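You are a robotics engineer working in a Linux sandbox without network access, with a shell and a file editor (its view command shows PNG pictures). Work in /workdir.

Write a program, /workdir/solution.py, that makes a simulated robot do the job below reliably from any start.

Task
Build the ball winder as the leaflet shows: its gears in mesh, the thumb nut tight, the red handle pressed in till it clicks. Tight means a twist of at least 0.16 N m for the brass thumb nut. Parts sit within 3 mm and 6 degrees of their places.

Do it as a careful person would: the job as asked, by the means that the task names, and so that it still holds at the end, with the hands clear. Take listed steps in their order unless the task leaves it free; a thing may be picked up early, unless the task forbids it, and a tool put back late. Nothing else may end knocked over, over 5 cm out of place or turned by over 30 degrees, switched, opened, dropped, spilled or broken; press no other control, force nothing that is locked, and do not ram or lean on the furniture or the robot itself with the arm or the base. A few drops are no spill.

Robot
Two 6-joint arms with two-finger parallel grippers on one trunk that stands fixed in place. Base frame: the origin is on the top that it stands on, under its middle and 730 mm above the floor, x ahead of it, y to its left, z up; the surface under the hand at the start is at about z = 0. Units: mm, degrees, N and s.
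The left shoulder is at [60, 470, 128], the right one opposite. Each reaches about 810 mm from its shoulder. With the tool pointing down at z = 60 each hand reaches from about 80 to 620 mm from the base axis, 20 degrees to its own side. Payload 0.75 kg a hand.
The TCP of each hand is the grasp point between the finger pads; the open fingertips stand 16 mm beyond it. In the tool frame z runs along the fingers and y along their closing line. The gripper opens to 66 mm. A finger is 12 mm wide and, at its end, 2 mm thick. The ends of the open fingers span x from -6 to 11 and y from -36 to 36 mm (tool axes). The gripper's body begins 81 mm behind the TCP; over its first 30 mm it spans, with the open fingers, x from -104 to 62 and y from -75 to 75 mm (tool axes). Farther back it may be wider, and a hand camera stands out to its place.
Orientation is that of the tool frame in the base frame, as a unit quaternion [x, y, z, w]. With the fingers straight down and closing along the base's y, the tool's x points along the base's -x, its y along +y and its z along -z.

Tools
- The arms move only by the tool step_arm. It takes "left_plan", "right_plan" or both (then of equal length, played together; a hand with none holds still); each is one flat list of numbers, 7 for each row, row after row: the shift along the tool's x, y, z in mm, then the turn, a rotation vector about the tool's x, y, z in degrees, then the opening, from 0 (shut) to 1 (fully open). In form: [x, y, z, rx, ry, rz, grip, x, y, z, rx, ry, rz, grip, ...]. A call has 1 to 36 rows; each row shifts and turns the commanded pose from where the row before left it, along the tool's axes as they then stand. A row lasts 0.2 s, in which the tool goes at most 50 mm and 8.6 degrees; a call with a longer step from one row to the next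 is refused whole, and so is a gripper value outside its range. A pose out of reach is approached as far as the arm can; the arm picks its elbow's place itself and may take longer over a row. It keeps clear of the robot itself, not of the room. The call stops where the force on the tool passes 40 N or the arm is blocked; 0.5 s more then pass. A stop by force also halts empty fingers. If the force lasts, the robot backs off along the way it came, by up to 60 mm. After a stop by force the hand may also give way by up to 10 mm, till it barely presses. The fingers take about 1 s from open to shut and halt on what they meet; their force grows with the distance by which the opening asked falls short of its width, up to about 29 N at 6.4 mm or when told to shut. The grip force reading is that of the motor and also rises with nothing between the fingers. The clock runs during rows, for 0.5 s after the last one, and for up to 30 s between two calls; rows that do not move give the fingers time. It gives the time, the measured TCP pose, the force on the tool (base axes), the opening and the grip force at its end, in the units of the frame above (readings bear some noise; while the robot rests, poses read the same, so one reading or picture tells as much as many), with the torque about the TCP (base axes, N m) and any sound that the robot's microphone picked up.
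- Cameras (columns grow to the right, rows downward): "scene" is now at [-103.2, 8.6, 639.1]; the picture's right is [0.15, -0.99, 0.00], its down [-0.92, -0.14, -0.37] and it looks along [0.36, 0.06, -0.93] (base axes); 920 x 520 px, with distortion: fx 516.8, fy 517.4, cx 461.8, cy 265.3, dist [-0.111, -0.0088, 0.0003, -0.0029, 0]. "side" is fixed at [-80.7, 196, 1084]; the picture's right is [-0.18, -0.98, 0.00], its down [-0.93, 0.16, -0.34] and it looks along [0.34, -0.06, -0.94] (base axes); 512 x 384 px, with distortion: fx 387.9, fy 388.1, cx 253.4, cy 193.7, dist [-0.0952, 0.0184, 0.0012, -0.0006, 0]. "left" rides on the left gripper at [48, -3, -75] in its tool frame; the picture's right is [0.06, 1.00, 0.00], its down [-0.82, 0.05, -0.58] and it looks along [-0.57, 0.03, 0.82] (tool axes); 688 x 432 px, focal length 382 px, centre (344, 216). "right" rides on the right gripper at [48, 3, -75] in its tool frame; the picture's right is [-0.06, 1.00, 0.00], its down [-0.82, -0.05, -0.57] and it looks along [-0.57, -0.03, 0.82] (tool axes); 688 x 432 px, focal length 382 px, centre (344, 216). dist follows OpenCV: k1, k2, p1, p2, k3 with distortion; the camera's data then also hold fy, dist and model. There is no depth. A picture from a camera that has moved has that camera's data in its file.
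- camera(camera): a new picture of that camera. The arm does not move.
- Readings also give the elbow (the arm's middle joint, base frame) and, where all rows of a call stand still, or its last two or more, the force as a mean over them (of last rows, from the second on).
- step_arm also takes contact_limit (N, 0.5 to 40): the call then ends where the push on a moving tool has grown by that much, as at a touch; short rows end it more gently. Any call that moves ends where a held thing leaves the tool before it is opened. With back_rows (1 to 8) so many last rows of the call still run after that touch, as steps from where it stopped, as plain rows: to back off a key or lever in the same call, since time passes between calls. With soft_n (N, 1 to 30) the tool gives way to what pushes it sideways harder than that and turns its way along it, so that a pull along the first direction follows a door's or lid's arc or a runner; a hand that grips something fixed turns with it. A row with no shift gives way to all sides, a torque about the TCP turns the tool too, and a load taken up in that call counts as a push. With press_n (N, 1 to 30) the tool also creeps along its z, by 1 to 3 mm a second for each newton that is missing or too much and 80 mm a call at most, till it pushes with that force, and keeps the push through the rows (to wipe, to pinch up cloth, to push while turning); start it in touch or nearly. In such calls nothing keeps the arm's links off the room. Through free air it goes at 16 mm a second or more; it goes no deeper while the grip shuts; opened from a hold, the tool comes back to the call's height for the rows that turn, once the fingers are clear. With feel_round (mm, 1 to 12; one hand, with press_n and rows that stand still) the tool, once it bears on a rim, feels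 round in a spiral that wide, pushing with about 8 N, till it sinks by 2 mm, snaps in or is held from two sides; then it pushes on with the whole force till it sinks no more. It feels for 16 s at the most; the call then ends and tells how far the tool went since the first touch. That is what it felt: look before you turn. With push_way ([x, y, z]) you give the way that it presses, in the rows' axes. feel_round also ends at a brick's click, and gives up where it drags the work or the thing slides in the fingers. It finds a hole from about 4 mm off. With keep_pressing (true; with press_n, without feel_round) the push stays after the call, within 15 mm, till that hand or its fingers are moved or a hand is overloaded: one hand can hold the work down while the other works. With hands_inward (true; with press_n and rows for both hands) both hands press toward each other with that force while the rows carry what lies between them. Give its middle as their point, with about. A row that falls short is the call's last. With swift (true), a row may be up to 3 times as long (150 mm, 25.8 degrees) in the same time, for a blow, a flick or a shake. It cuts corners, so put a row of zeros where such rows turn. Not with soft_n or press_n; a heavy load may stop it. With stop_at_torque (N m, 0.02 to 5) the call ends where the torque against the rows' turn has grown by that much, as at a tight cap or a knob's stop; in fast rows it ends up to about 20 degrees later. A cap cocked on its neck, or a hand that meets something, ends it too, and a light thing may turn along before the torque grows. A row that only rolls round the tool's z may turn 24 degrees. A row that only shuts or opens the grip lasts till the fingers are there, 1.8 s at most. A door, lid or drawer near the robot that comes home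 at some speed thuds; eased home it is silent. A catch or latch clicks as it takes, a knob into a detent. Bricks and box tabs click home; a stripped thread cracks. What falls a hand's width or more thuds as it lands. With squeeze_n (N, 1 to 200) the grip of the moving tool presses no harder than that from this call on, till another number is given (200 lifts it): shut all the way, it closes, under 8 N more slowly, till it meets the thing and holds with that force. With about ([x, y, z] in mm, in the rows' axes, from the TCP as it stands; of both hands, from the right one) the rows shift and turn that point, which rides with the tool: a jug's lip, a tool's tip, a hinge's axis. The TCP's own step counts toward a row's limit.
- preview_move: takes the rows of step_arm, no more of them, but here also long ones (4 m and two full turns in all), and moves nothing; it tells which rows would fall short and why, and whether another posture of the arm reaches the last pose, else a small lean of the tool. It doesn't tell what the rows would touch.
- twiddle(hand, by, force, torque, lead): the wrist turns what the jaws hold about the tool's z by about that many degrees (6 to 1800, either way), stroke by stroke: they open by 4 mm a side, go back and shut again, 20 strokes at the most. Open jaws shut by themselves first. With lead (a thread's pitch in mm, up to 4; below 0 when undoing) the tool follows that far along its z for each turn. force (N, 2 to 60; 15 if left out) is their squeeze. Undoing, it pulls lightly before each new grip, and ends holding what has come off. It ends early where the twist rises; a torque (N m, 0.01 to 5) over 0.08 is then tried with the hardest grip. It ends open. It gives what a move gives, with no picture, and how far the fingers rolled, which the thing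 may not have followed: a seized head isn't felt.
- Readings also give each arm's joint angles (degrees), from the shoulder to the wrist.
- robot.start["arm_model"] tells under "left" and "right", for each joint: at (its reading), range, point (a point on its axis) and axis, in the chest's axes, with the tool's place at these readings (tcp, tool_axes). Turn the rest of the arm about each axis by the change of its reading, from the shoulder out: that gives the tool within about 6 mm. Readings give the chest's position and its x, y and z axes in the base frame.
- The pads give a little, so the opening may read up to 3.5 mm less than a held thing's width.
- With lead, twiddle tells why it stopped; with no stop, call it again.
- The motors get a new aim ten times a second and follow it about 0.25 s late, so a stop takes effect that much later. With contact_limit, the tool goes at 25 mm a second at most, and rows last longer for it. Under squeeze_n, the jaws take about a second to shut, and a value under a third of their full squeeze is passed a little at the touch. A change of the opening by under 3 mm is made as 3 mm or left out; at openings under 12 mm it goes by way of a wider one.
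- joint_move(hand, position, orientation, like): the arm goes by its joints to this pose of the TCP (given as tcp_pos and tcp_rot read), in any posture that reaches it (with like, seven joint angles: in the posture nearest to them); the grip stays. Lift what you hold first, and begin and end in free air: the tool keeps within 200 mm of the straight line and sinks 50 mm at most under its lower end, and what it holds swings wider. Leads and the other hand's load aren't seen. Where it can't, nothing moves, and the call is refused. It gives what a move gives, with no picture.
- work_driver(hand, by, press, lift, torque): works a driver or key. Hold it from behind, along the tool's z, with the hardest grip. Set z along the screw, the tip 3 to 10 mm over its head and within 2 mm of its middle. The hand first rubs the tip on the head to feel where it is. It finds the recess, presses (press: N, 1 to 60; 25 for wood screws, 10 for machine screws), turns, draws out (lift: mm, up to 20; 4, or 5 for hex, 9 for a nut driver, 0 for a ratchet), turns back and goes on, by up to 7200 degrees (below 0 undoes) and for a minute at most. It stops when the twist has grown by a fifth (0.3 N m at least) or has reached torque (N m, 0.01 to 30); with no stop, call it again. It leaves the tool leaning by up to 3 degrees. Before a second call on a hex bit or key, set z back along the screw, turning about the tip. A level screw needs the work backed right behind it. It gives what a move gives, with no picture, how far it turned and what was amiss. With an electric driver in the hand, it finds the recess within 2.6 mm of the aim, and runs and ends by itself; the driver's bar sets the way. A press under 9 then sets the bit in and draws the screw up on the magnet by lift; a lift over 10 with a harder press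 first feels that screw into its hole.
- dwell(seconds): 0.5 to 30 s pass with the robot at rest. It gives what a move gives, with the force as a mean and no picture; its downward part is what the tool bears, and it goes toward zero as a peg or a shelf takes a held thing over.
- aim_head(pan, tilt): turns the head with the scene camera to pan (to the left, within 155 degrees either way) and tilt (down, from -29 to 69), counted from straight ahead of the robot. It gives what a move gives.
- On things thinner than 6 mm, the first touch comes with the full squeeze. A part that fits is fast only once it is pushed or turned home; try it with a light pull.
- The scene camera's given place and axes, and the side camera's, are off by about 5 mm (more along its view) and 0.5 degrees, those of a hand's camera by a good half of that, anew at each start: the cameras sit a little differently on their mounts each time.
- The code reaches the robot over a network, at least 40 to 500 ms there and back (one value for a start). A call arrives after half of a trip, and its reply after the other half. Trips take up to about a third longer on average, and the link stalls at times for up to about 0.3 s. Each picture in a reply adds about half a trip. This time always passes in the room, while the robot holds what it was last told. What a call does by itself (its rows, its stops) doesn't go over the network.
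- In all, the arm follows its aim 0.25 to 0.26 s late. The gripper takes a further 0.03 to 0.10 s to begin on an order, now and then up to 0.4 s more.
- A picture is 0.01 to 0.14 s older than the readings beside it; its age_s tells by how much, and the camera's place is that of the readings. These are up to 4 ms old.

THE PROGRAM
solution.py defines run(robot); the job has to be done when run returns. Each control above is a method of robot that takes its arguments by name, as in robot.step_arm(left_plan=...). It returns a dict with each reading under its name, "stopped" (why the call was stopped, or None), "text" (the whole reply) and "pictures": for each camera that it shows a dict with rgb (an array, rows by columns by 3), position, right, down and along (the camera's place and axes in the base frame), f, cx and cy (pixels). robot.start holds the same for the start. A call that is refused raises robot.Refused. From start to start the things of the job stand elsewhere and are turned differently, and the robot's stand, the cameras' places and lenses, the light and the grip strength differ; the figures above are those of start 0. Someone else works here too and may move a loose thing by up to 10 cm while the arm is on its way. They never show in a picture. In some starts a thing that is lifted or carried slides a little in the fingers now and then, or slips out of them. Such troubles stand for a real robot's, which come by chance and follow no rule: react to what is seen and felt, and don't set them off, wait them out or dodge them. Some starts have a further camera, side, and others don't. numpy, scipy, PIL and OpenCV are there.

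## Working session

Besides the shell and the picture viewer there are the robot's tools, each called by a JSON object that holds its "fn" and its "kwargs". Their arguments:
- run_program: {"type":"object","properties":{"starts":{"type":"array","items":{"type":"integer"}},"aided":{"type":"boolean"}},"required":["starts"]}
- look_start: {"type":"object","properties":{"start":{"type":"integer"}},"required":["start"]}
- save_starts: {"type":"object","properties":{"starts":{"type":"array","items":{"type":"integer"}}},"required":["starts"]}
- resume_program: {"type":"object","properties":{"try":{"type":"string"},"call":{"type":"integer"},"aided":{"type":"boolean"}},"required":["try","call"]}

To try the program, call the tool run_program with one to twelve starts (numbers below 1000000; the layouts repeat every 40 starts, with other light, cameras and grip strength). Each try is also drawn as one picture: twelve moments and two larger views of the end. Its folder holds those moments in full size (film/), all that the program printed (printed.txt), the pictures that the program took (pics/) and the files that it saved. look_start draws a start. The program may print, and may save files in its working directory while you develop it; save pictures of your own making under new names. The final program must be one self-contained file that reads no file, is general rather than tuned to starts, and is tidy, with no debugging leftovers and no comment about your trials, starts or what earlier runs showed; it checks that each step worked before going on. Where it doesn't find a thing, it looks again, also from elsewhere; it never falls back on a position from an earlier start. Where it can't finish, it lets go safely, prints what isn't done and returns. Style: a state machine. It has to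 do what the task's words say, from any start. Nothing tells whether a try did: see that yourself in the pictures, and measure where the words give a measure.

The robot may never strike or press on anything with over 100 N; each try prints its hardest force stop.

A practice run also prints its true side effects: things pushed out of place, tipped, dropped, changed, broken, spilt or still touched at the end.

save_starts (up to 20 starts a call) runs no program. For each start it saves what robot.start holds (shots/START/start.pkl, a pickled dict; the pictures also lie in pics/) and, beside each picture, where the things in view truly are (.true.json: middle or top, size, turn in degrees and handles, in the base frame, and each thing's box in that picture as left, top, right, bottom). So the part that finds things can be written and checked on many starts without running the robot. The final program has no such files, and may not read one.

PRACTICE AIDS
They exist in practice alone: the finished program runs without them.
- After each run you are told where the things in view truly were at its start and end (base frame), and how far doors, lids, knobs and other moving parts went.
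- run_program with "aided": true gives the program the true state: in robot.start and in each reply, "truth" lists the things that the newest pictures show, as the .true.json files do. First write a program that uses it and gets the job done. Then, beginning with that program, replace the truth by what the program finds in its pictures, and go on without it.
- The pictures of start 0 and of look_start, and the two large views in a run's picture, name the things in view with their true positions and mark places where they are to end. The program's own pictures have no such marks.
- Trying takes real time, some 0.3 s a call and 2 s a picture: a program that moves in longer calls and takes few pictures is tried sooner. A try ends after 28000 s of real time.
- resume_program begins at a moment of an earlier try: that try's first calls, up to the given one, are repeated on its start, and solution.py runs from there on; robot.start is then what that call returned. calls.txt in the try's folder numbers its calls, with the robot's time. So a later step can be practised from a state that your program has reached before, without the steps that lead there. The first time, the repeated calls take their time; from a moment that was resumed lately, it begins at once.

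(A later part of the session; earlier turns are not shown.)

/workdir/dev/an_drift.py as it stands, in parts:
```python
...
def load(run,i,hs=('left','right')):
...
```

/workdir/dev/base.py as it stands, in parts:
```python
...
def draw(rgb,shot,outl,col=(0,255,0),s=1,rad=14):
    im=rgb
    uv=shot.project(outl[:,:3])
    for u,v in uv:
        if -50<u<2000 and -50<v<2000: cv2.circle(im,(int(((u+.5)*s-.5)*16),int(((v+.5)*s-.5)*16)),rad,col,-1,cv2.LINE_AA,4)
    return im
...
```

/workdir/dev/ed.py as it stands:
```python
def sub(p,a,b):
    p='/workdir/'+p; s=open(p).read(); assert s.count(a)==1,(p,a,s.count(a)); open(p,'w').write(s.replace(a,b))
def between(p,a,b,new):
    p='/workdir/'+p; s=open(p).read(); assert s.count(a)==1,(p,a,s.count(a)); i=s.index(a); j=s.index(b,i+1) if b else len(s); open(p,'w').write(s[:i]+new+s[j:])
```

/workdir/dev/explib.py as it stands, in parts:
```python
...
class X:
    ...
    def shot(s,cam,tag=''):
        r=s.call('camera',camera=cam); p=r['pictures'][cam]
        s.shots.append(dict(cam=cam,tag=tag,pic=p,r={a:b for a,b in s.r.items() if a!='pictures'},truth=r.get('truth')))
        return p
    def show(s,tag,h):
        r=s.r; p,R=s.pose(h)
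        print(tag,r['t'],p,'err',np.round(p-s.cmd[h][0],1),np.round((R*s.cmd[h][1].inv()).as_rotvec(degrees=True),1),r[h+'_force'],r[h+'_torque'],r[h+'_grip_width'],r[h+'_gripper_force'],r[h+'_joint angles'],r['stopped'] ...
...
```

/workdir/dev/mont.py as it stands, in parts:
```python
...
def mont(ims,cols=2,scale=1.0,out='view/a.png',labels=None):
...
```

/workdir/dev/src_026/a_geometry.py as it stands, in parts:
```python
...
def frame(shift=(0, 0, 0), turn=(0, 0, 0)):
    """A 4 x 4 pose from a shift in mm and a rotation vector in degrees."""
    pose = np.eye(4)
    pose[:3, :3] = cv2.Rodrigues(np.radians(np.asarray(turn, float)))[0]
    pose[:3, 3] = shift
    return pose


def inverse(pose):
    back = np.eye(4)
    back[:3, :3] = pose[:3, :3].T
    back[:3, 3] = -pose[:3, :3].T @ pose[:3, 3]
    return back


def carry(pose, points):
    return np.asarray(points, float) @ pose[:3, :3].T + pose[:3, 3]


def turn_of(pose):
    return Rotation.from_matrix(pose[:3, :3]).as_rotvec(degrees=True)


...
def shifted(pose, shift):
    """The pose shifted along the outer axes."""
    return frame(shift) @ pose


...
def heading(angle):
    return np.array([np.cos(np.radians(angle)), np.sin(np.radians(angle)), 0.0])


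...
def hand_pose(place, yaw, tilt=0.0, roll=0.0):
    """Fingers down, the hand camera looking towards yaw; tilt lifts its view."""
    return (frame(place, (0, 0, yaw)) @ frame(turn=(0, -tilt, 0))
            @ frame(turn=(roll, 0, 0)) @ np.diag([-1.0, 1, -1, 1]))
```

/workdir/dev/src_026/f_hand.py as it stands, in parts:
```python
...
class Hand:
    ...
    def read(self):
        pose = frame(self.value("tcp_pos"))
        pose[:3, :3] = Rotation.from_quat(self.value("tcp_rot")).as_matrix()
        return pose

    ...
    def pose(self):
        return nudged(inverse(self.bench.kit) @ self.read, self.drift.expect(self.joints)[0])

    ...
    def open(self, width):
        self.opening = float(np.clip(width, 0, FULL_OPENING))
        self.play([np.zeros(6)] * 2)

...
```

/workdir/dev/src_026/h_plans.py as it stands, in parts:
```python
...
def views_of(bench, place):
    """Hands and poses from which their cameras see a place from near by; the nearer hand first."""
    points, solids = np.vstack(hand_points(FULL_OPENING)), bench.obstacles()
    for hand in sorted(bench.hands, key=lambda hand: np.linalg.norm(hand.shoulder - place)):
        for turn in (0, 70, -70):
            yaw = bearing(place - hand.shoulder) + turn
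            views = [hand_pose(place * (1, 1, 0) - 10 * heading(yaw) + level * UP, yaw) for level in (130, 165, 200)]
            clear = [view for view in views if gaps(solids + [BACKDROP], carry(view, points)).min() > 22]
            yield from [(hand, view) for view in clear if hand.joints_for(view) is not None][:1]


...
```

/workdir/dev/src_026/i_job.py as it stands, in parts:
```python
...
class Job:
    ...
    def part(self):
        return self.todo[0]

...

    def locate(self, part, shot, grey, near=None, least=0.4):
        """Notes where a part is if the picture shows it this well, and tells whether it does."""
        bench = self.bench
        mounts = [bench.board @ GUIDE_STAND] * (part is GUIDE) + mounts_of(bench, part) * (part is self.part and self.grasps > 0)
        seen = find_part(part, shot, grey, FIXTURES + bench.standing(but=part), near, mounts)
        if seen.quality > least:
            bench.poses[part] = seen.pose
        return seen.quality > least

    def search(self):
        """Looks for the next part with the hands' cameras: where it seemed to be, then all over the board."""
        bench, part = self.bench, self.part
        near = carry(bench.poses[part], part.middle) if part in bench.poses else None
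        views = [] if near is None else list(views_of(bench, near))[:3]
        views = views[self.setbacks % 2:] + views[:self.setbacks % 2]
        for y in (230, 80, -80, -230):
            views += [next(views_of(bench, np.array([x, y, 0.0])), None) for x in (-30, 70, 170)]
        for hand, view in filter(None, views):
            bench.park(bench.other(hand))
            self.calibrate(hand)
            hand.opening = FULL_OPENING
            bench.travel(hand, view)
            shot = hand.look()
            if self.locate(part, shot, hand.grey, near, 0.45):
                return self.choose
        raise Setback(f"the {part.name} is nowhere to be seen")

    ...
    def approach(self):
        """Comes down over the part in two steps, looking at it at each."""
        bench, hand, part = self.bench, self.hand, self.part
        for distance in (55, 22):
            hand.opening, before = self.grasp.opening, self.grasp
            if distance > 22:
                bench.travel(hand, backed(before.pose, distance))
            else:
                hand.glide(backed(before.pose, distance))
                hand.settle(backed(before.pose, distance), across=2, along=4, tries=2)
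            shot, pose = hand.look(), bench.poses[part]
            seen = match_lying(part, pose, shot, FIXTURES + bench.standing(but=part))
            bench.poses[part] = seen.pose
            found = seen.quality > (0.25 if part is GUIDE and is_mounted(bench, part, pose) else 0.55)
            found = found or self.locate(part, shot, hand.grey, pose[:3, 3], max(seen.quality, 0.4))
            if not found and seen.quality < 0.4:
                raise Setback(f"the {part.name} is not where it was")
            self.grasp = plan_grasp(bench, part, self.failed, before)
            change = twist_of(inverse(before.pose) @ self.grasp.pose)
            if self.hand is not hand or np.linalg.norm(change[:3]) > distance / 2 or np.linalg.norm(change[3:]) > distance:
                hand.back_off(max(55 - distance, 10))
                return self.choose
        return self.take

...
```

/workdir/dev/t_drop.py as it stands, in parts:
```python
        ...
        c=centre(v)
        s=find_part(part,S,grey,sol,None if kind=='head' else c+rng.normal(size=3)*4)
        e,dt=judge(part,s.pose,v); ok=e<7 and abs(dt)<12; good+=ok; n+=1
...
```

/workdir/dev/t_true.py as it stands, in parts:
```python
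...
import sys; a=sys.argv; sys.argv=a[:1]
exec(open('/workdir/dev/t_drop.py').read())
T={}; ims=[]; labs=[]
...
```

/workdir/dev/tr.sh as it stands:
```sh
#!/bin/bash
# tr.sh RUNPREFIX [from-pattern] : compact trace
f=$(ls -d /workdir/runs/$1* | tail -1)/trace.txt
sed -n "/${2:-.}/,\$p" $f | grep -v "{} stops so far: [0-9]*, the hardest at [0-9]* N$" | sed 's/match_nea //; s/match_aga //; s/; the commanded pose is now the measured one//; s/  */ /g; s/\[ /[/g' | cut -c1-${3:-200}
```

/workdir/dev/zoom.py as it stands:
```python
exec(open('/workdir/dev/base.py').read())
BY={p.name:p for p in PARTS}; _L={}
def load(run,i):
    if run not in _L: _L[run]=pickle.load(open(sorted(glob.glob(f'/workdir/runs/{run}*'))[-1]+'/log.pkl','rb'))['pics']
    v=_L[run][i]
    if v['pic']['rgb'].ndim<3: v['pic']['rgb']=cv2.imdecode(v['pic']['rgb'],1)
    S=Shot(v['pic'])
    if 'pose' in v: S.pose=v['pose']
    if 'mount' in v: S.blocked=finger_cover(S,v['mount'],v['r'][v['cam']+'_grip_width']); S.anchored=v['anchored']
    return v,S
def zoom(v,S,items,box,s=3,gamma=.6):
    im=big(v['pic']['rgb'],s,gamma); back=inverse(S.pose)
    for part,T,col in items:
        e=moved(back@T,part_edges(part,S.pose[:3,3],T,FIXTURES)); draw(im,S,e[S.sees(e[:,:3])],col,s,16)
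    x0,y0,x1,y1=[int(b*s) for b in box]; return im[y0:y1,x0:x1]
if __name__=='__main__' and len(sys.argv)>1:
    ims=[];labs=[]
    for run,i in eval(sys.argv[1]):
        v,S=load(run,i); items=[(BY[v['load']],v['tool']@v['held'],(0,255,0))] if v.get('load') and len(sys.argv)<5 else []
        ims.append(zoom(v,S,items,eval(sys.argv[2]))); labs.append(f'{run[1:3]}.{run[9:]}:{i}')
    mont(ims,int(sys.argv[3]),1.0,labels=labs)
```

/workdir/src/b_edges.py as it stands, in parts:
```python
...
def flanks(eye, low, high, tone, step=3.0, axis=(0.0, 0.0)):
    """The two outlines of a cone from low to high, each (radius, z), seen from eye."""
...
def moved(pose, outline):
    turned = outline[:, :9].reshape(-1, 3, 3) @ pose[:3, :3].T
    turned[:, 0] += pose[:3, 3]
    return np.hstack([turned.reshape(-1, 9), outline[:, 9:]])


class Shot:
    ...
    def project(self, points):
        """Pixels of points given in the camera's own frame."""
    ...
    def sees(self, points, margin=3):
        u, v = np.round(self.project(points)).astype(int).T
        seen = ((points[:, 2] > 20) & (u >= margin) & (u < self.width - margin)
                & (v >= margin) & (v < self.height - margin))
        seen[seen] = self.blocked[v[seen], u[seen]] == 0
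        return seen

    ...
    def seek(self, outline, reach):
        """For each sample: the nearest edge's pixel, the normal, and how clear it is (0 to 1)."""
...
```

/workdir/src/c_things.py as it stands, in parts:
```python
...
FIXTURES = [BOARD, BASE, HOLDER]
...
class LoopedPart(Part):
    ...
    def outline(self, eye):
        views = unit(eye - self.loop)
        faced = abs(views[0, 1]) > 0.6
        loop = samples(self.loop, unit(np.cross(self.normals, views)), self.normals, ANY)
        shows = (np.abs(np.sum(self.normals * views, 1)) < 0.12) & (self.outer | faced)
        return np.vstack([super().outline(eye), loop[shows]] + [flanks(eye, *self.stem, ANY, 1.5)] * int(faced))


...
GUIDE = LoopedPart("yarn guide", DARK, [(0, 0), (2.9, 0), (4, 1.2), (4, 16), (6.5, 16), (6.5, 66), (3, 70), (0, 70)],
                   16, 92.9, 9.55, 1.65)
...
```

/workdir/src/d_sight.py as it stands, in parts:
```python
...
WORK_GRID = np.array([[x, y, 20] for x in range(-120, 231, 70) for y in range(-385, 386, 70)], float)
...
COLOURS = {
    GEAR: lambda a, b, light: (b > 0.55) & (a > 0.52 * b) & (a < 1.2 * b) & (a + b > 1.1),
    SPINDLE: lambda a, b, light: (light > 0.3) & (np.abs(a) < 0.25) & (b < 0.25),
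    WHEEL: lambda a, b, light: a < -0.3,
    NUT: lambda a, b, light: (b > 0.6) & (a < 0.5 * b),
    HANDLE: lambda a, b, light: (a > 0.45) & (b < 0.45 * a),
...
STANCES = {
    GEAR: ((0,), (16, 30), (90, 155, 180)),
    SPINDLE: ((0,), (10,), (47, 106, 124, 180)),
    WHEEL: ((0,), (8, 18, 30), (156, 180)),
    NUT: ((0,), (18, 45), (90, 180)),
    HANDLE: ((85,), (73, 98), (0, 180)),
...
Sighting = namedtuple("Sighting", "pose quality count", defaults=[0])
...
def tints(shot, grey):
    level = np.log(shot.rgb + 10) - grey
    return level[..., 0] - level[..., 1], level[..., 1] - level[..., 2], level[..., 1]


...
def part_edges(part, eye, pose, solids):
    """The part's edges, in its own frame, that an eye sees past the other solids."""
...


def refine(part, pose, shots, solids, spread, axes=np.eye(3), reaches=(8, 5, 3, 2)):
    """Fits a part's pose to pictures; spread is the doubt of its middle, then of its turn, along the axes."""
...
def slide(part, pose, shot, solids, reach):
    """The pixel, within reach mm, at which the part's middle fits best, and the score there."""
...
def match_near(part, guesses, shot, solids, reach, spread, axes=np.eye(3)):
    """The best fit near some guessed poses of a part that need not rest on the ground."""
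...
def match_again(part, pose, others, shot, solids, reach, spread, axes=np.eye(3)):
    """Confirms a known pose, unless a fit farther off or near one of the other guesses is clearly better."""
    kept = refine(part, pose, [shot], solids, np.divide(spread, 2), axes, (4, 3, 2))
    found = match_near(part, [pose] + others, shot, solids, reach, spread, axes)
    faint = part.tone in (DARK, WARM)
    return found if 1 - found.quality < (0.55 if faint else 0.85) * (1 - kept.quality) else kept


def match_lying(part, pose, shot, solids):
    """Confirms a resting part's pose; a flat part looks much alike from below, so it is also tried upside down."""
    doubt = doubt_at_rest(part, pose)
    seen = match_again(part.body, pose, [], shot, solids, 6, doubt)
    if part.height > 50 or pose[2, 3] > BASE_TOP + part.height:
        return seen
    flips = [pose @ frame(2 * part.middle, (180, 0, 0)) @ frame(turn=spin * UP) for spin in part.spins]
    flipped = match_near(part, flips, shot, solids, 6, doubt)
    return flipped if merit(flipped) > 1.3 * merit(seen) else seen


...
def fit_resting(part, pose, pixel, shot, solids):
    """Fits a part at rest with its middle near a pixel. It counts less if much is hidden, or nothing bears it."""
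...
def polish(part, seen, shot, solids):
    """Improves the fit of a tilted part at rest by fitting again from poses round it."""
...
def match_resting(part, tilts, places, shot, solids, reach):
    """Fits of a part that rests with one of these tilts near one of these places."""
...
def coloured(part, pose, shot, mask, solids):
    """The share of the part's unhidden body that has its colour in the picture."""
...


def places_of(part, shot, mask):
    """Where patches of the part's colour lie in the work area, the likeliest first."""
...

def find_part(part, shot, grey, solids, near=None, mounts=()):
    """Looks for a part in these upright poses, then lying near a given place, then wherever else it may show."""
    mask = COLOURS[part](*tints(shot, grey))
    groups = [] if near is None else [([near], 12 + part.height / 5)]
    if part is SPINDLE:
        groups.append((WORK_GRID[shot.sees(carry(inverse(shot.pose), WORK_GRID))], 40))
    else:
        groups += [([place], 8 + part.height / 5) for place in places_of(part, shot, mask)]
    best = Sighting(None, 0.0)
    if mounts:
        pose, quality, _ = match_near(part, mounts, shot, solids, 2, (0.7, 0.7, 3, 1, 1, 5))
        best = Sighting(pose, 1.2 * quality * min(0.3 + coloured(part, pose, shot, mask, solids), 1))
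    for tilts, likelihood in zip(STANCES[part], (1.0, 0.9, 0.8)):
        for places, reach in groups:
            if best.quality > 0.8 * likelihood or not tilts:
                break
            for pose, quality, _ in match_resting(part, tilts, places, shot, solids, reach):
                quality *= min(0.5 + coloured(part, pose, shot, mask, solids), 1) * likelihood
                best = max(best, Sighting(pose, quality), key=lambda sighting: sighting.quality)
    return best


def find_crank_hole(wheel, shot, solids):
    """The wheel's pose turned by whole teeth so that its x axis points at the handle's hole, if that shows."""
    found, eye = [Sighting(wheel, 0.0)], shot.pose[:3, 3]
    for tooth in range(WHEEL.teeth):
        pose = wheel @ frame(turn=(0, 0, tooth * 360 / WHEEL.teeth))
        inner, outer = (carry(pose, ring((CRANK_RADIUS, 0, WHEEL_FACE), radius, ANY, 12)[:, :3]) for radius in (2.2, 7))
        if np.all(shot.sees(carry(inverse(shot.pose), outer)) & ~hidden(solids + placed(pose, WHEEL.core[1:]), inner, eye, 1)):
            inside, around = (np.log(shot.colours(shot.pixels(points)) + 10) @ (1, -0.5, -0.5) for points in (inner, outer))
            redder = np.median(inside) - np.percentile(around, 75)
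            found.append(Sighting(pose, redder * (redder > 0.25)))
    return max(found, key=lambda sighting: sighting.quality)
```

View /workdir/view/a.png

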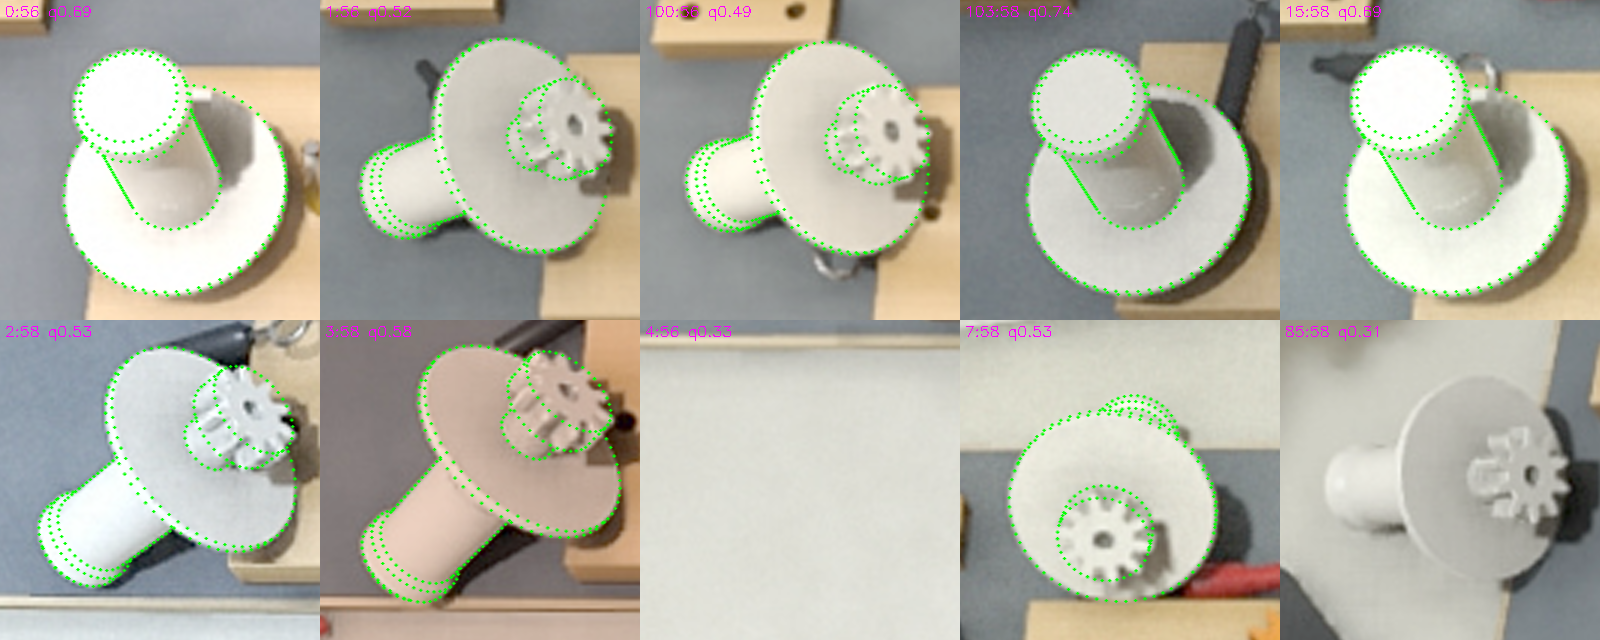

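```bash
cd /workdir && python3 - <<'E'
exec(open('dev/ed.py').read())
between('src/d_sight.py','def find_part(','def find_crank_hole(','''def find_part(part, shot, grey, solids, last=None, mounts=()):
    """Looks for a part in these upright poses, in its last known pose and near that, then wherever else it may show."""
    mask = COLOURS[part](*tints(shot, grey))
    found, groups = [Sighting(None, 0.0)], []

    def weigh(seen, likelihood, least=0.5):
        colour = min(least + coloured(part, seen.pose, shot, mask, solids), 1)
        found.append(Sighting(seen.pose, seen.quality * colour * likelihood))

    if mounts:
        weigh(match_near(part, mounts, shot, solids, 2, (0.7, 0.7, 3, 1, 1, 5)), 1.2, 0.3)
    if last is not None:
        pixel, _ = slide(part, last, shot, solids, 6)
        weigh(polish(part, fit_resting(part, last, pixel, shot, solids), shot, solids), 1.1)
        groups.append(([carry(last, part.middle)], 12 + part.height / 5))
    if part is SPINDLE:
        groups.append((WORK_GRID[shot.sees(carry(inverse(shot.pose), WORK_GRID))], 40))
    else:
        groups += [([place], 8 + part.height / 5) for place in places_of(part, shot, mask)]
    for (tilts, likelihood), (places, reach) in product(zip(STANCES[part], (1.0, 0.93, 0.86)), groups):
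        if max(seen.quality for seen in found) < 0.8 * likelihood:
            for seen in match_resting(part, tilts, places, shot, solids, reach):
                weigh(seen, likelihood)
    return max(found, key=lambda seen: seen.quality)


''')
sub('src/d_sight.py',"seen = match_again(part.body, pose, [], shot, solids, 6, doubt)","seen = match_again(part.body if pose[2, 2] > 0.7 else part, pose, [], shot, solids, 6, doubt)")
sub('src/i_job.py',"grey, near=None, least=0.4)","grey, last=None, least=0.4)")
sub('src/i_job.py',"(but=part), near, mounts)","(but=part), last, mounts)")
sub('src/i_job.py','''        near = carry(bench.poses[part], part.middle) if part in bench.poses else None
        views = [] if near is None else list(views_of(bench, near))[:3]
''','''        last = bench.poses.get(part)
        views = [] if last is None else list(views_of(bench, carry(last, part.middle)))[:3]
''')
sub('src/i_job.py',"hand.grey, near, 0.45)","hand.grey, last, 0.45)")
sub('src/i_job.py',"hand.grey, pose[:3, 3], max(","hand.grey, pose, max(")
sub('src/h_plans.py','''            views = [hand_pose(place * (1, 1, 0) - 10 * heading(yaw) + level * UP, yaw) for level in (130, 165, 200)]
''','''            views = [hand_pose(place * (1, 1, 0) + level * UP - 0.45 * (level - place[2] - 32) * heading(yaw), yaw)
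                     for level in (130, 165, 200)]
''')
s=open('dev/t_drop.py').read()
s=s.replace("s=find_part(part,S,grey,sol,None if kind=='head' else c+rng.normal(size=3)*4)","""f=f'/tmp/last_{run}_{part.name[:2]}.pkl'
        s=find_part(part,S,grey,sol,None if kind=='head' else pickle.load(open(f,'rb')))
        if kind=='head': pickle.dump(s.pose if s.quality>.4 else None,open(f,'wb'))""")
open('dev/t_drop.py','w').write(s)
E
cat > /tmp/j.sh <<'E'
export OUT=$2; python3 dev/t_drop.py head $1 1::2; python3 dev/t_drop.py hand $1
E
(bash /tmp/j.sh sp b > /tmp/a.txt 2>&1 &) ; bash /tmp/j.sh ya a
```

```text
yarn guide | 0:25 t89 q0.68 | 1:21 t70 q0.78 | 100:21 t90 q0.70 | 103:25 t90 q0.77 | 15:21 t68 q0.66 | 2:21 t62 q0.67 | 3:21 t90 q0.74 | 4:25 t70 q0.59 **e10/-4** | 7:21 t90 q0.75 | 85:21 t90 q0.74
good 9 of 10 9.9 s each
yarn guide | 0:26 t89 q0.76 | 0:27 t89 q0.71 | 1:22 t70 q0.77 | 1:23 t70 q0.68 | 100:22 t90 q0.46 **e7/-1** | 100:23 t90 q0.50 **e13/-0** | 103:26 t90 q0.83 | 103:27 t90 q0.78 | 15:22 t68 q0.81 | 15:23 t68 q0.69 | 2:22 t62 q0.81 | 2:23 t62 q0.79 | 3:22 t90 q0.65 | 3:23 t90 q0.83 | 4:26 t70 q0.60 | 4:27 t70 q0.65 | 7:22 t90 q0.64 **e23/3** | 7:23 t90 q0.53 **e26/-0** | 85:22 t90 q0.62 | 85:23 t90 q0.53 **e12/-10**
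good 15 of 20 11.2 s each
```

View /workdir/view/a.png

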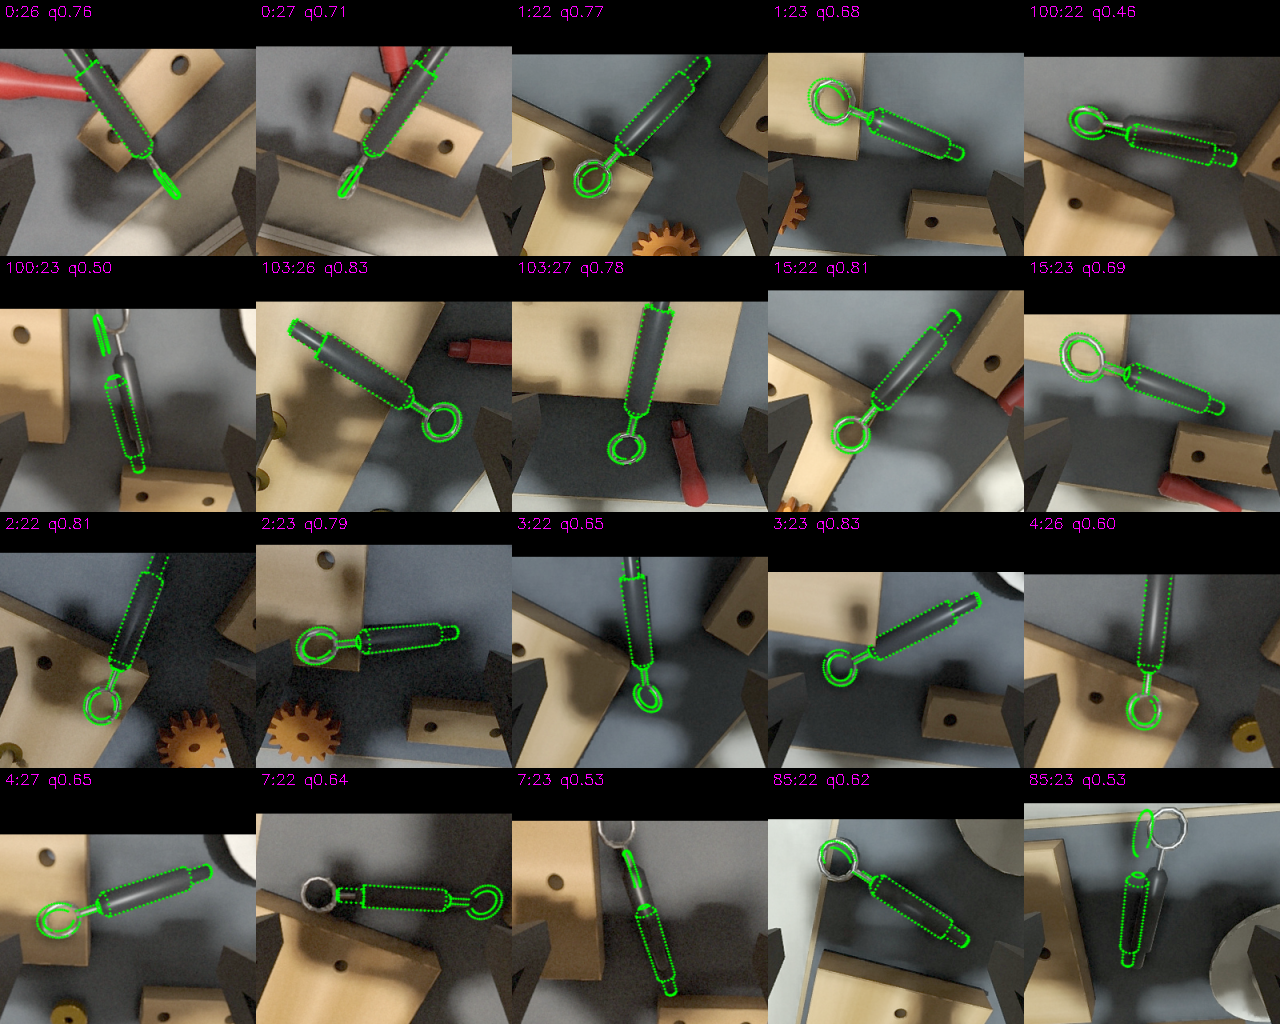

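```bash
cd /workdir && cat /tmp/a.txt; bash dev/tr.sh 025_start100 "take.*yarn" 150 | head -40; cat > /tmp/t.py <<'E'
import sys; a=sys.argv; sys.argv=a[:1]
exec(open('/workdir/dev/t_drop.py').read())
ims=[];labs=[]
for d in sorted(glob.glob('runs/02[456]*/log.pkl')):
    run=d.split('/')[1]; load(run,0)
    for i,v in enumerate(_L[run]):
        if v.get('load')=='yarn guide' and (v['fits'] or run[-3:] in('100','103')):
            v,S=load(run,i); items=[(GUIDE,v['tool']@v['held'],(0,255,0))]+[(GUIDE.body,T,(255,0,255)) for n,T,q in v['fits'][:1]]
            ims.append(zoom(v,S,items,(214,30,474,400),1)); labs.append(f"{run[1:3]}.{run[9:]}:{i} "+' '.join('%.2f'%q for n,T,q in v['fits']))
mont(ims,7,1.0,labels=labs)
E
python3 /tmp/t.py
```

```text
spindle | 0:56 t0 q0.69 | 1:56 t125 q0.56 | 100:56 t126 q0.53 | 103:58 t0 q0.74 | 15:58 t0 q0.69 | 2:58 t126 q0.57 | 3:58 t126 q0.62 | 4:56 t107 q0.35 **e836/-48** | 7:58 t124 q0.57 | 85:58 t113 q0.33 **e242/-57**
good 8 of 10 27.9 s each
== take [263] t=561.7 real=791 yarn guide left
 [265] settle 0x [0.3 -0.7 -1. ] F [1.0, -1.3, 5.1]
 [268] pic 66 l d=0.2/0.1 at [104.2 246.2 102.8] w 12.6
 yarn guide q0.56 [105.1 246.9 40.9] tilt 1.2 yaw -1.1
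== route [268] t=569.0 real=799 yarn guide left
== sight [268] t=569.0 real=799 yarn guide left
 [271] pic 67 l d=0.9/0.2 at [-0.3 135.7 111.4] w 12.6
 yarn guide q0.74 [47.5 138.3 77. ] tilt 51.9 yaw 2.6
== enter [271] t=573.8 real=804 yarn guide left
 [272] glide to [0. 120. 44.] miss [1. -2. 0.8] [-0.8 0.1 -0.6] F [0.1, -2.3, 3.0]
 [273] glide to [0. 120. 41.8] miss [-0.5 0.6 0.2] [-0. 0.5 -0.4] F [2.3, -0.3, 4.3]
 [274] glide to [0. 120. 39.] miss [-0.3 0.6 -0.2] [0.2 0.2 0.2] F [2.1, -1.4, 4.7]
 [275] glide to [0. 120. 35.8] miss [-0.9 0.5 -1. ] [0.4 0.3 0. ] F [0.9, 1.1, 3.1]
 [276] glide to [0. 120. 31.8] miss [-0.1 0.4 0.3] [0.1 -0. 0.1] F [0.4, -2.0, 3.9]
== press [276] t=584.2 real=815 yarn guide left
 [277] glide to [0. 120. 21.] miss [0. 0.1 1.4] [-0. -0.1 0.1] F [1.2, -1.7, 4.7]
 [278] push (10, 8) {'push_way': [-0.6420347269710632, 0.029018873017788847, 0.7661261739243537]} tcp [-1.9 118.2 64.1] tilt 40.1 F [3.0, -1.9, 7.4] T
 [279] push (1, 6) {} tcp [-2.1 118.3 63.8] tilt 40.2 F [0.5, -0.6, 3.9] T [0.06, 0.09, -0.03]
== release [279] t=590.6 real=824 yarn guide left
== verify [281] t=595.8 real=830 yarn guide left
 [282] pic 68 l d=0.9/0.2 at [24.5 119.9 95.6] w 31.8
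 yarn guide q0.32 [0.3 118.3 4.8] tilt 0.4 yaw 0.1
 SETBACK the yarn guide is not in its seat
== recover [282] t=595.8 real=832 yarn guide left
== survey [284] t=600.0 real=834 yarn guide left
 [286] pic 69 overview True [-1.2 0. -0.4]
 find_part yarn guide q0.69 [-59.4 128.2 43.7] tilt 89.7 yaw 87.0
== search [286] t=603.8 real=867 yarn guide left
 [288] pic 70 l d=0.2/0.1 at [-34.3 128.5 161. ] w 66.0
 find_part yarn guide q0.71 [-58.6 128. 43.6] tilt 91.2 yaw 87.4
== choose [288] t=637.4 real=894 yarn guide left
== approach [288] t=637.4 real=896 yarn guide left
 [291] pic 71 l d=4.0/0.7 at [-49.6 139.5 111.3] w 33.0
 match_lyi yarn guide q0.78 [-63.2 125. 45.7] tilt 94.3 yaw 86.4
 [292] settle 0x [-0.2 -1.2 1.7] F [-0.1, 10.7, -1.1]
 [293] pic 72 l LOOSE d=0.0/0.0 at [-46. 125. 74.1] w 33.0
 match_lyi yarn guide q0.95 [-58.1 126.5 47.4] tilt 91.4 yaw 87.4
== take [293] t=661.4 real=915 yarn guide left
 [295] settle 0x [-0.1 -0.5 -1.2] F [-1.0, -1.7, 5.0]
 [298] pic 73 l LOOSE d=0.0/0.0 at [-36.2 126.6 87.1] w 12.3
```

View /workdir/view/a.png

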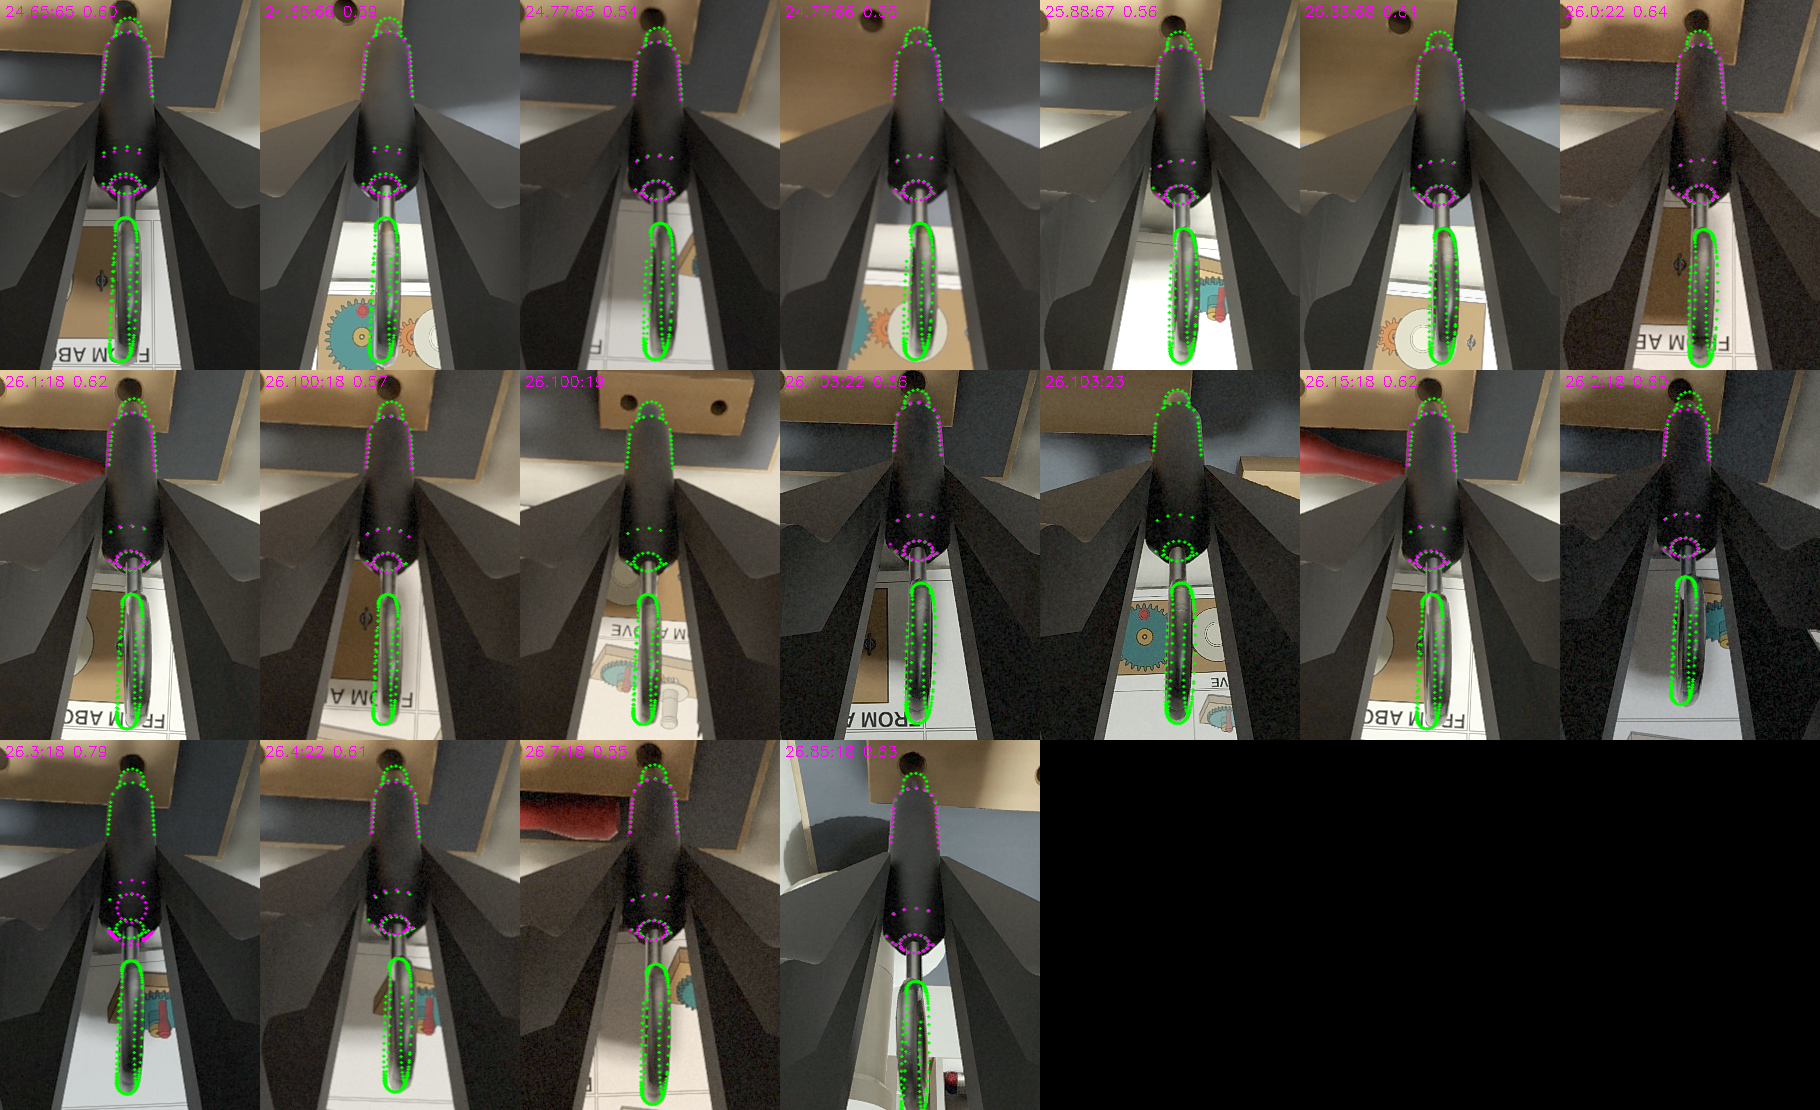

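```bash
cd /workdir && cat /tmp/a.txt | tail -2; python3 - <<'E'
exec(open('dev/ed.py').read())
sub('src/d_sight.py','''    faint = part.tone in (DARK, WARM)
    return found if 1 - found.quality < (0.55 if faint else 0.85) * (1 - kept.quality) else kept
''','''    clearer = 1 - found.quality < (0.55 if part.tone in (DARK, WARM) else 0.85) * (1 - kept.quality)
    return found if clearer and found.count > kept.count else kept
''')
sub('src/c_things.py',"loop[shows]] + [flanks(eye, *self.stem, ANY, 1.5)] * int(faced))","loop[shows], flanks(eye, *self.stem, ANY, 1.5)])")
E
cat > /tmp/t.py <<'E'
import sys; a=sys.argv; sys.argv=a[:1]
exec(open('/workdir/dev/t_drop.py').read())
rng=np.random.default_rng(1)
def piv(held,angle):
    pinch = carry(held, 56 * UP); return frame(pinch, (0, angle, 0)) @ shifted(held, -pinch)
for d in sorted(glob.glob('runs/02[456]*/log.pkl')):
    run=d.split('/')[1]; load(run,0)
    for i,v in enumerate(_L[run]):
        if v.get('load')=='yarn guide':
            v,S=load(run,i); T=v['tool']; row=f'{run[1:3]}.{run[9:]}:{i}'
            for part in (GUIDE.body,GUIDE):
              for wrong in (v['held'],shifted(piv(v['held'],rng.normal()*10),rng.normal(size=3)*(1,0,4))):
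                s=match_again(part,T@wrong,[T@piv(wrong,a) for a in (-50,-25,-12,12,25,50)],S,FIXTURES,6,(2,.7,2,1.5,4,4),T[:3,:3])
                h=inverse(T)@s.pose; row+=f' | {np.linalg.norm((wrong-v["held"])[:3,3]):2.0f} q{s.quality:.2f} {(h-v["held"])[:3,3].round(1)}'
            print(row)
E
python3 /tmp/t.py | sed 's/  */ /g; s/\[ /[/g'
```

```text
spindle | 0:56 t0 q0.69 | 1:56 t125 q0.56 | 100:56 t126 q0.53 | 103:58 t0 q0.74 | 15:58 t0 q0.69 | 2:58 t126 q0.57 | 3:58 t126 q0.62 | 4:56 t107 q0.35 **e836/-48** | 7:58 t124 q0.57 | 85:58 t113 q0.33 **e242/-57**
good 8 of 10 27.9 s each
24.65:65 | 0 q0.60 [-0.2 -0.5 0.1] | 7 q0.41 [3.8 0.1 -5.6] | 0 q0.45 [-0.3 -0.4 -0.2] | 9 q0.36 [8.6 0.1 -0.3]
24.65:66 | 0 q0.59 [-0.2 -0.4 -0.1] | 4 q0.43 [2. -0.3 1.9] | 0 q0.65 [-0.3 -0.6 -0.3] | 8 q0.47 [-5.6 0. 3.8]
24.77:65 | 0 q0.54 [-0.1 -0.5 0.1] | 1 q0.42 [0.5 -0.4 -1.2] | 0 q0.34 [-0.3 -0.4 0.3] | 4 q0.48 [-1.1 -0.7 4.7]
24.77:66 | 0 q0.55 [-0.2 -0.7 0.1] | 28 q0.58 [-2.1 -0.8 -1.4] | 0 q0.33 [-0.7 -0.7 -0.6] | 5 q0.26 [2. 0.2 -5.4]
25.88:67 | 0 q0.56 [-0.9 -0. 0.3] | 4 q0.61 [-3.1 -0.1 3.7] | 0 q0.63 [-0.8 -0.5 0.2] | 7 q0.49 [-5.2 0.2 1.4]
25.88:68 | 0 q0.64 [-0.7 -0.2 0.2] | 13 q0.57 [-57.1 -6. -24.1] | 0 q0.61 [-1.6 -0.4 0.5] | 2 q0.43 [-1.7 -0.4 -1.3]
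26.0:22 | 0 q0.66 [0.3 0.2 0.5] | 8 q0.40 [6.8 0.8 -4.5] | 0 q0.71 [0.5 0.3 -0. ] | 9 q0.40 [6.2 -0.7 -6.1]
26.0:23 | 0 q0.68 [0.5 0.4 0.1] | 9 q0.41 [9.2 0.5 -3.8] | 0 q0.62 [0.5 0.3 0.5] | 5 q0.41 [-0.2 0.1 -4. ]
26.1:18 | 0 q0.60 [-0.2 -0.8 0.3] | 3 q0.53 [1.1 -0.7 2.9] | 0 q0.44 [-0.1 -0.8 0.3] | 16 q0.48 [-14.8 -0.2 1.2]
26.1:19 | 0 q0.68 [-0.2 -1. 0.3] | 8 q0.47 [-7. 0. 4.8] | 0 q0.42 [-0.8 -0.5 0.5] | 5 q0.31 [-4.3 -0.4 -1.2]
26.100:18 | 0 q0.55 [-0.2 -0.4 0.1] | 10 q0.34 [7. 0.2 -6.8] | 0 q0.49 [-0.2 -0.4 0.1] | 9 q0.36 [9.1 -0.3 -1.5]
26.100:19 | 0 q0.52 [-0.1 -0.6 0.1] | 5 q0.36 [5. -0.2 -0.3] | 0 q0.57 [-0.9 -0.9 0.3] | 9 q0.31 [-1.2 -0.3 -8.7]
26.103:22 | 0 q0.59 [-0.2 0.2 0.4] | 2 q0.62 [-0.1 0.5 1.7] | 0 q0.70 [-1.3 0.5 0.2] | 7 q0.47 [-4.6 0.5 3.8]
26.103:23 | 0 q0.57 [0.5 0.2 -0.2] | 15 q0.25 [11.1 0.1 -9.3] | 0 q0.67 [-1.3 0.5 0.4] | 17 q0.36 [16.1 0.1 -5.4]
26.15:18 | 0 q0.60 [-0.2 -0.8 0.3] | 1 q0.58 [-0.9 -0.8 0.8] | 0 q0.44 [-0.1 -0.8 0.3] | 7 q0.39 [-6. -0.3 4.2]
26.15:19 | 0 q0.68 [-0.2 -1. 0.3] | 13 q0.32 [11.5 -0.7 -2.1] | 0 q0.42 [-0.8 -0.5 0.5] | 23 q0.36 [22.4 0.2 -8.1]
26.2:18 | 0 q0.65 [-2. -0.5 0.3] | 9 q0.58 [-8. 0.1 3.3] | 0 q0.39 [0.9 -0.4 -0.3] | 5 q0.49 [-3.8 -0.7 -3. ]
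26.2:19 | 0 q0.43 [-0.1 -0.2 -0. ] | 6 q0.59 [-4.8 -0.5 -4.1] | 0 q0.39 [0.9 -0.3 -0.2] | 9 q0.44 [-8.2 -0.3 0.7]
26.3:18 | 0 q0.80 [-52. 2.5 -15.8] | 4 q0.41 [3.8 0.4 0.7] | 0 q0.69 [-0.1 -0.2 0.1] | 3 q0.46 [1.2 -0.3 -2.1]
26.3:19 | 0 q0.75 [0.2 -0. 0.4] | 8 q0.11 [-7.9 0.3 -0.1] | 0 q0.47 [0.3 -0.4 -0. ] | 11 q0.32 [-8.4 -0.3 -8. ]
26.4:22 | 0 q0.62 [-1.1 -0.1 0.5] | 8 q0.67 [-2.2 -0.1 2.3] | 0 q0.52 [-0.8 -0.4 0.2] | 7 q0.32 [7.3 -0.1 -0.6]
26.4:23 | 0 q0.72 [-49.8 -2.8 -12. ] | 6 q0.52 [-5.9 0.2 1.1] | 0 q0.51 [-0.8 -0.2 0.2] | 3 q0.54 [1.1 -0.2 3.3]
26.7:18 | 0 q0.51 [-0.5 -0.1 0.3] | 9 q0.51 [-5.3 0.2 6. ] | 0 q0.52 [-0.3 -0.4 -0.2] | 11 q0.52 [4.1 -0.1 10.8]
26.7:19 | 0 q0.58 [-0.4 0. 0.2] | 7 q0.47 [6.9 0.1 -2. ] | 0 q0.60 [-0.3 -0.1 0.4] | 16 q0.48 [-13.7 0.2 5.5]
26.85:18 | 0 q0.63 [0.2 -0. 0.2] | 11 q0.25 [6. 0.1 -9.5] | 0 q0.44 [-0.9 0.1 0.7] | 13 q0.39 [9.9 0.4 -7. ]
26.85:19 | 0 q0.57 [0. 0. -0.2] | 19 q0.65 [-3.1 0.1 2.1] | 0 q0.50 [-0.3 -0.2 -0.5] | 11 q0.42 [-5.6 0.7 8.9]
```

```bash
cd /workdir && cat /tmp/a.txt | tail -2; cat > /tmp/t.py <<'E'
import sys; a=sys.argv; sys.argv=a[:1]
exec(open('/workdir/dev/t_drop.py').read())
ims=[];labs=[]
for d in sorted(glob.glob('runs/02[456]*/log.pkl')):
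    run=d.split('/')[1]; load(run,0)
    for i,v in list(enumerate(_L[run]))[::-1]:
        if v.get('load')=='yarn guide':
            v,S=load(run,i); T=v['tool']
            s=max((refine(GUIDE,T@v['held']@frame(turn=k*UP),[S],FIXTURES,(1,.7,1,1.5,2,3),T[:3,:3]) for k in range(-9,10,3)),key=merit)
            im=big(v['pic']['rgb'],2,.6); e=moved(inverse(S.pose)@s.pose,part_edges(GUIDE,S.pose[:3,3],s.pose,[])); e=e[S.sees(e[:,:3])]
            t,n,c=S.seek(e,2); ok=(c>.5)&(np.abs(np.sum((t-S.project(e[:,:3]))*n,1))<1)
            draw(im,S,e[ok],(0,255,0),2,18); draw(im,S,e[~ok],(255,0,0),2,18)
            ims.append(im[60:,580:800]); labs.append(f'{run[9:]} q{s.quality:.2f} s{turn_of(inverse(T@v["held"])@s.pose)[2]:.0f}'); break
mont(ims[:8],8,1.0,labels=labs)
E
python3 /tmp/t.py
```

```text
spindle | 0:56 t0 q0.69 | 1:56 t125 q0.56 | 100:56 t126 q0.53 | 103:58 t0 q0.74 | 15:58 t0 q0.69 | 2:58 t126 q0.57 | 3:58 t126 q0.62 | 4:56 t107 q0.35 **e836/-48** | 7:58 t124 q0.57 | 85:58 t113 q0.33 **e242/-57**
good 8 of 10 27.9 s each
```

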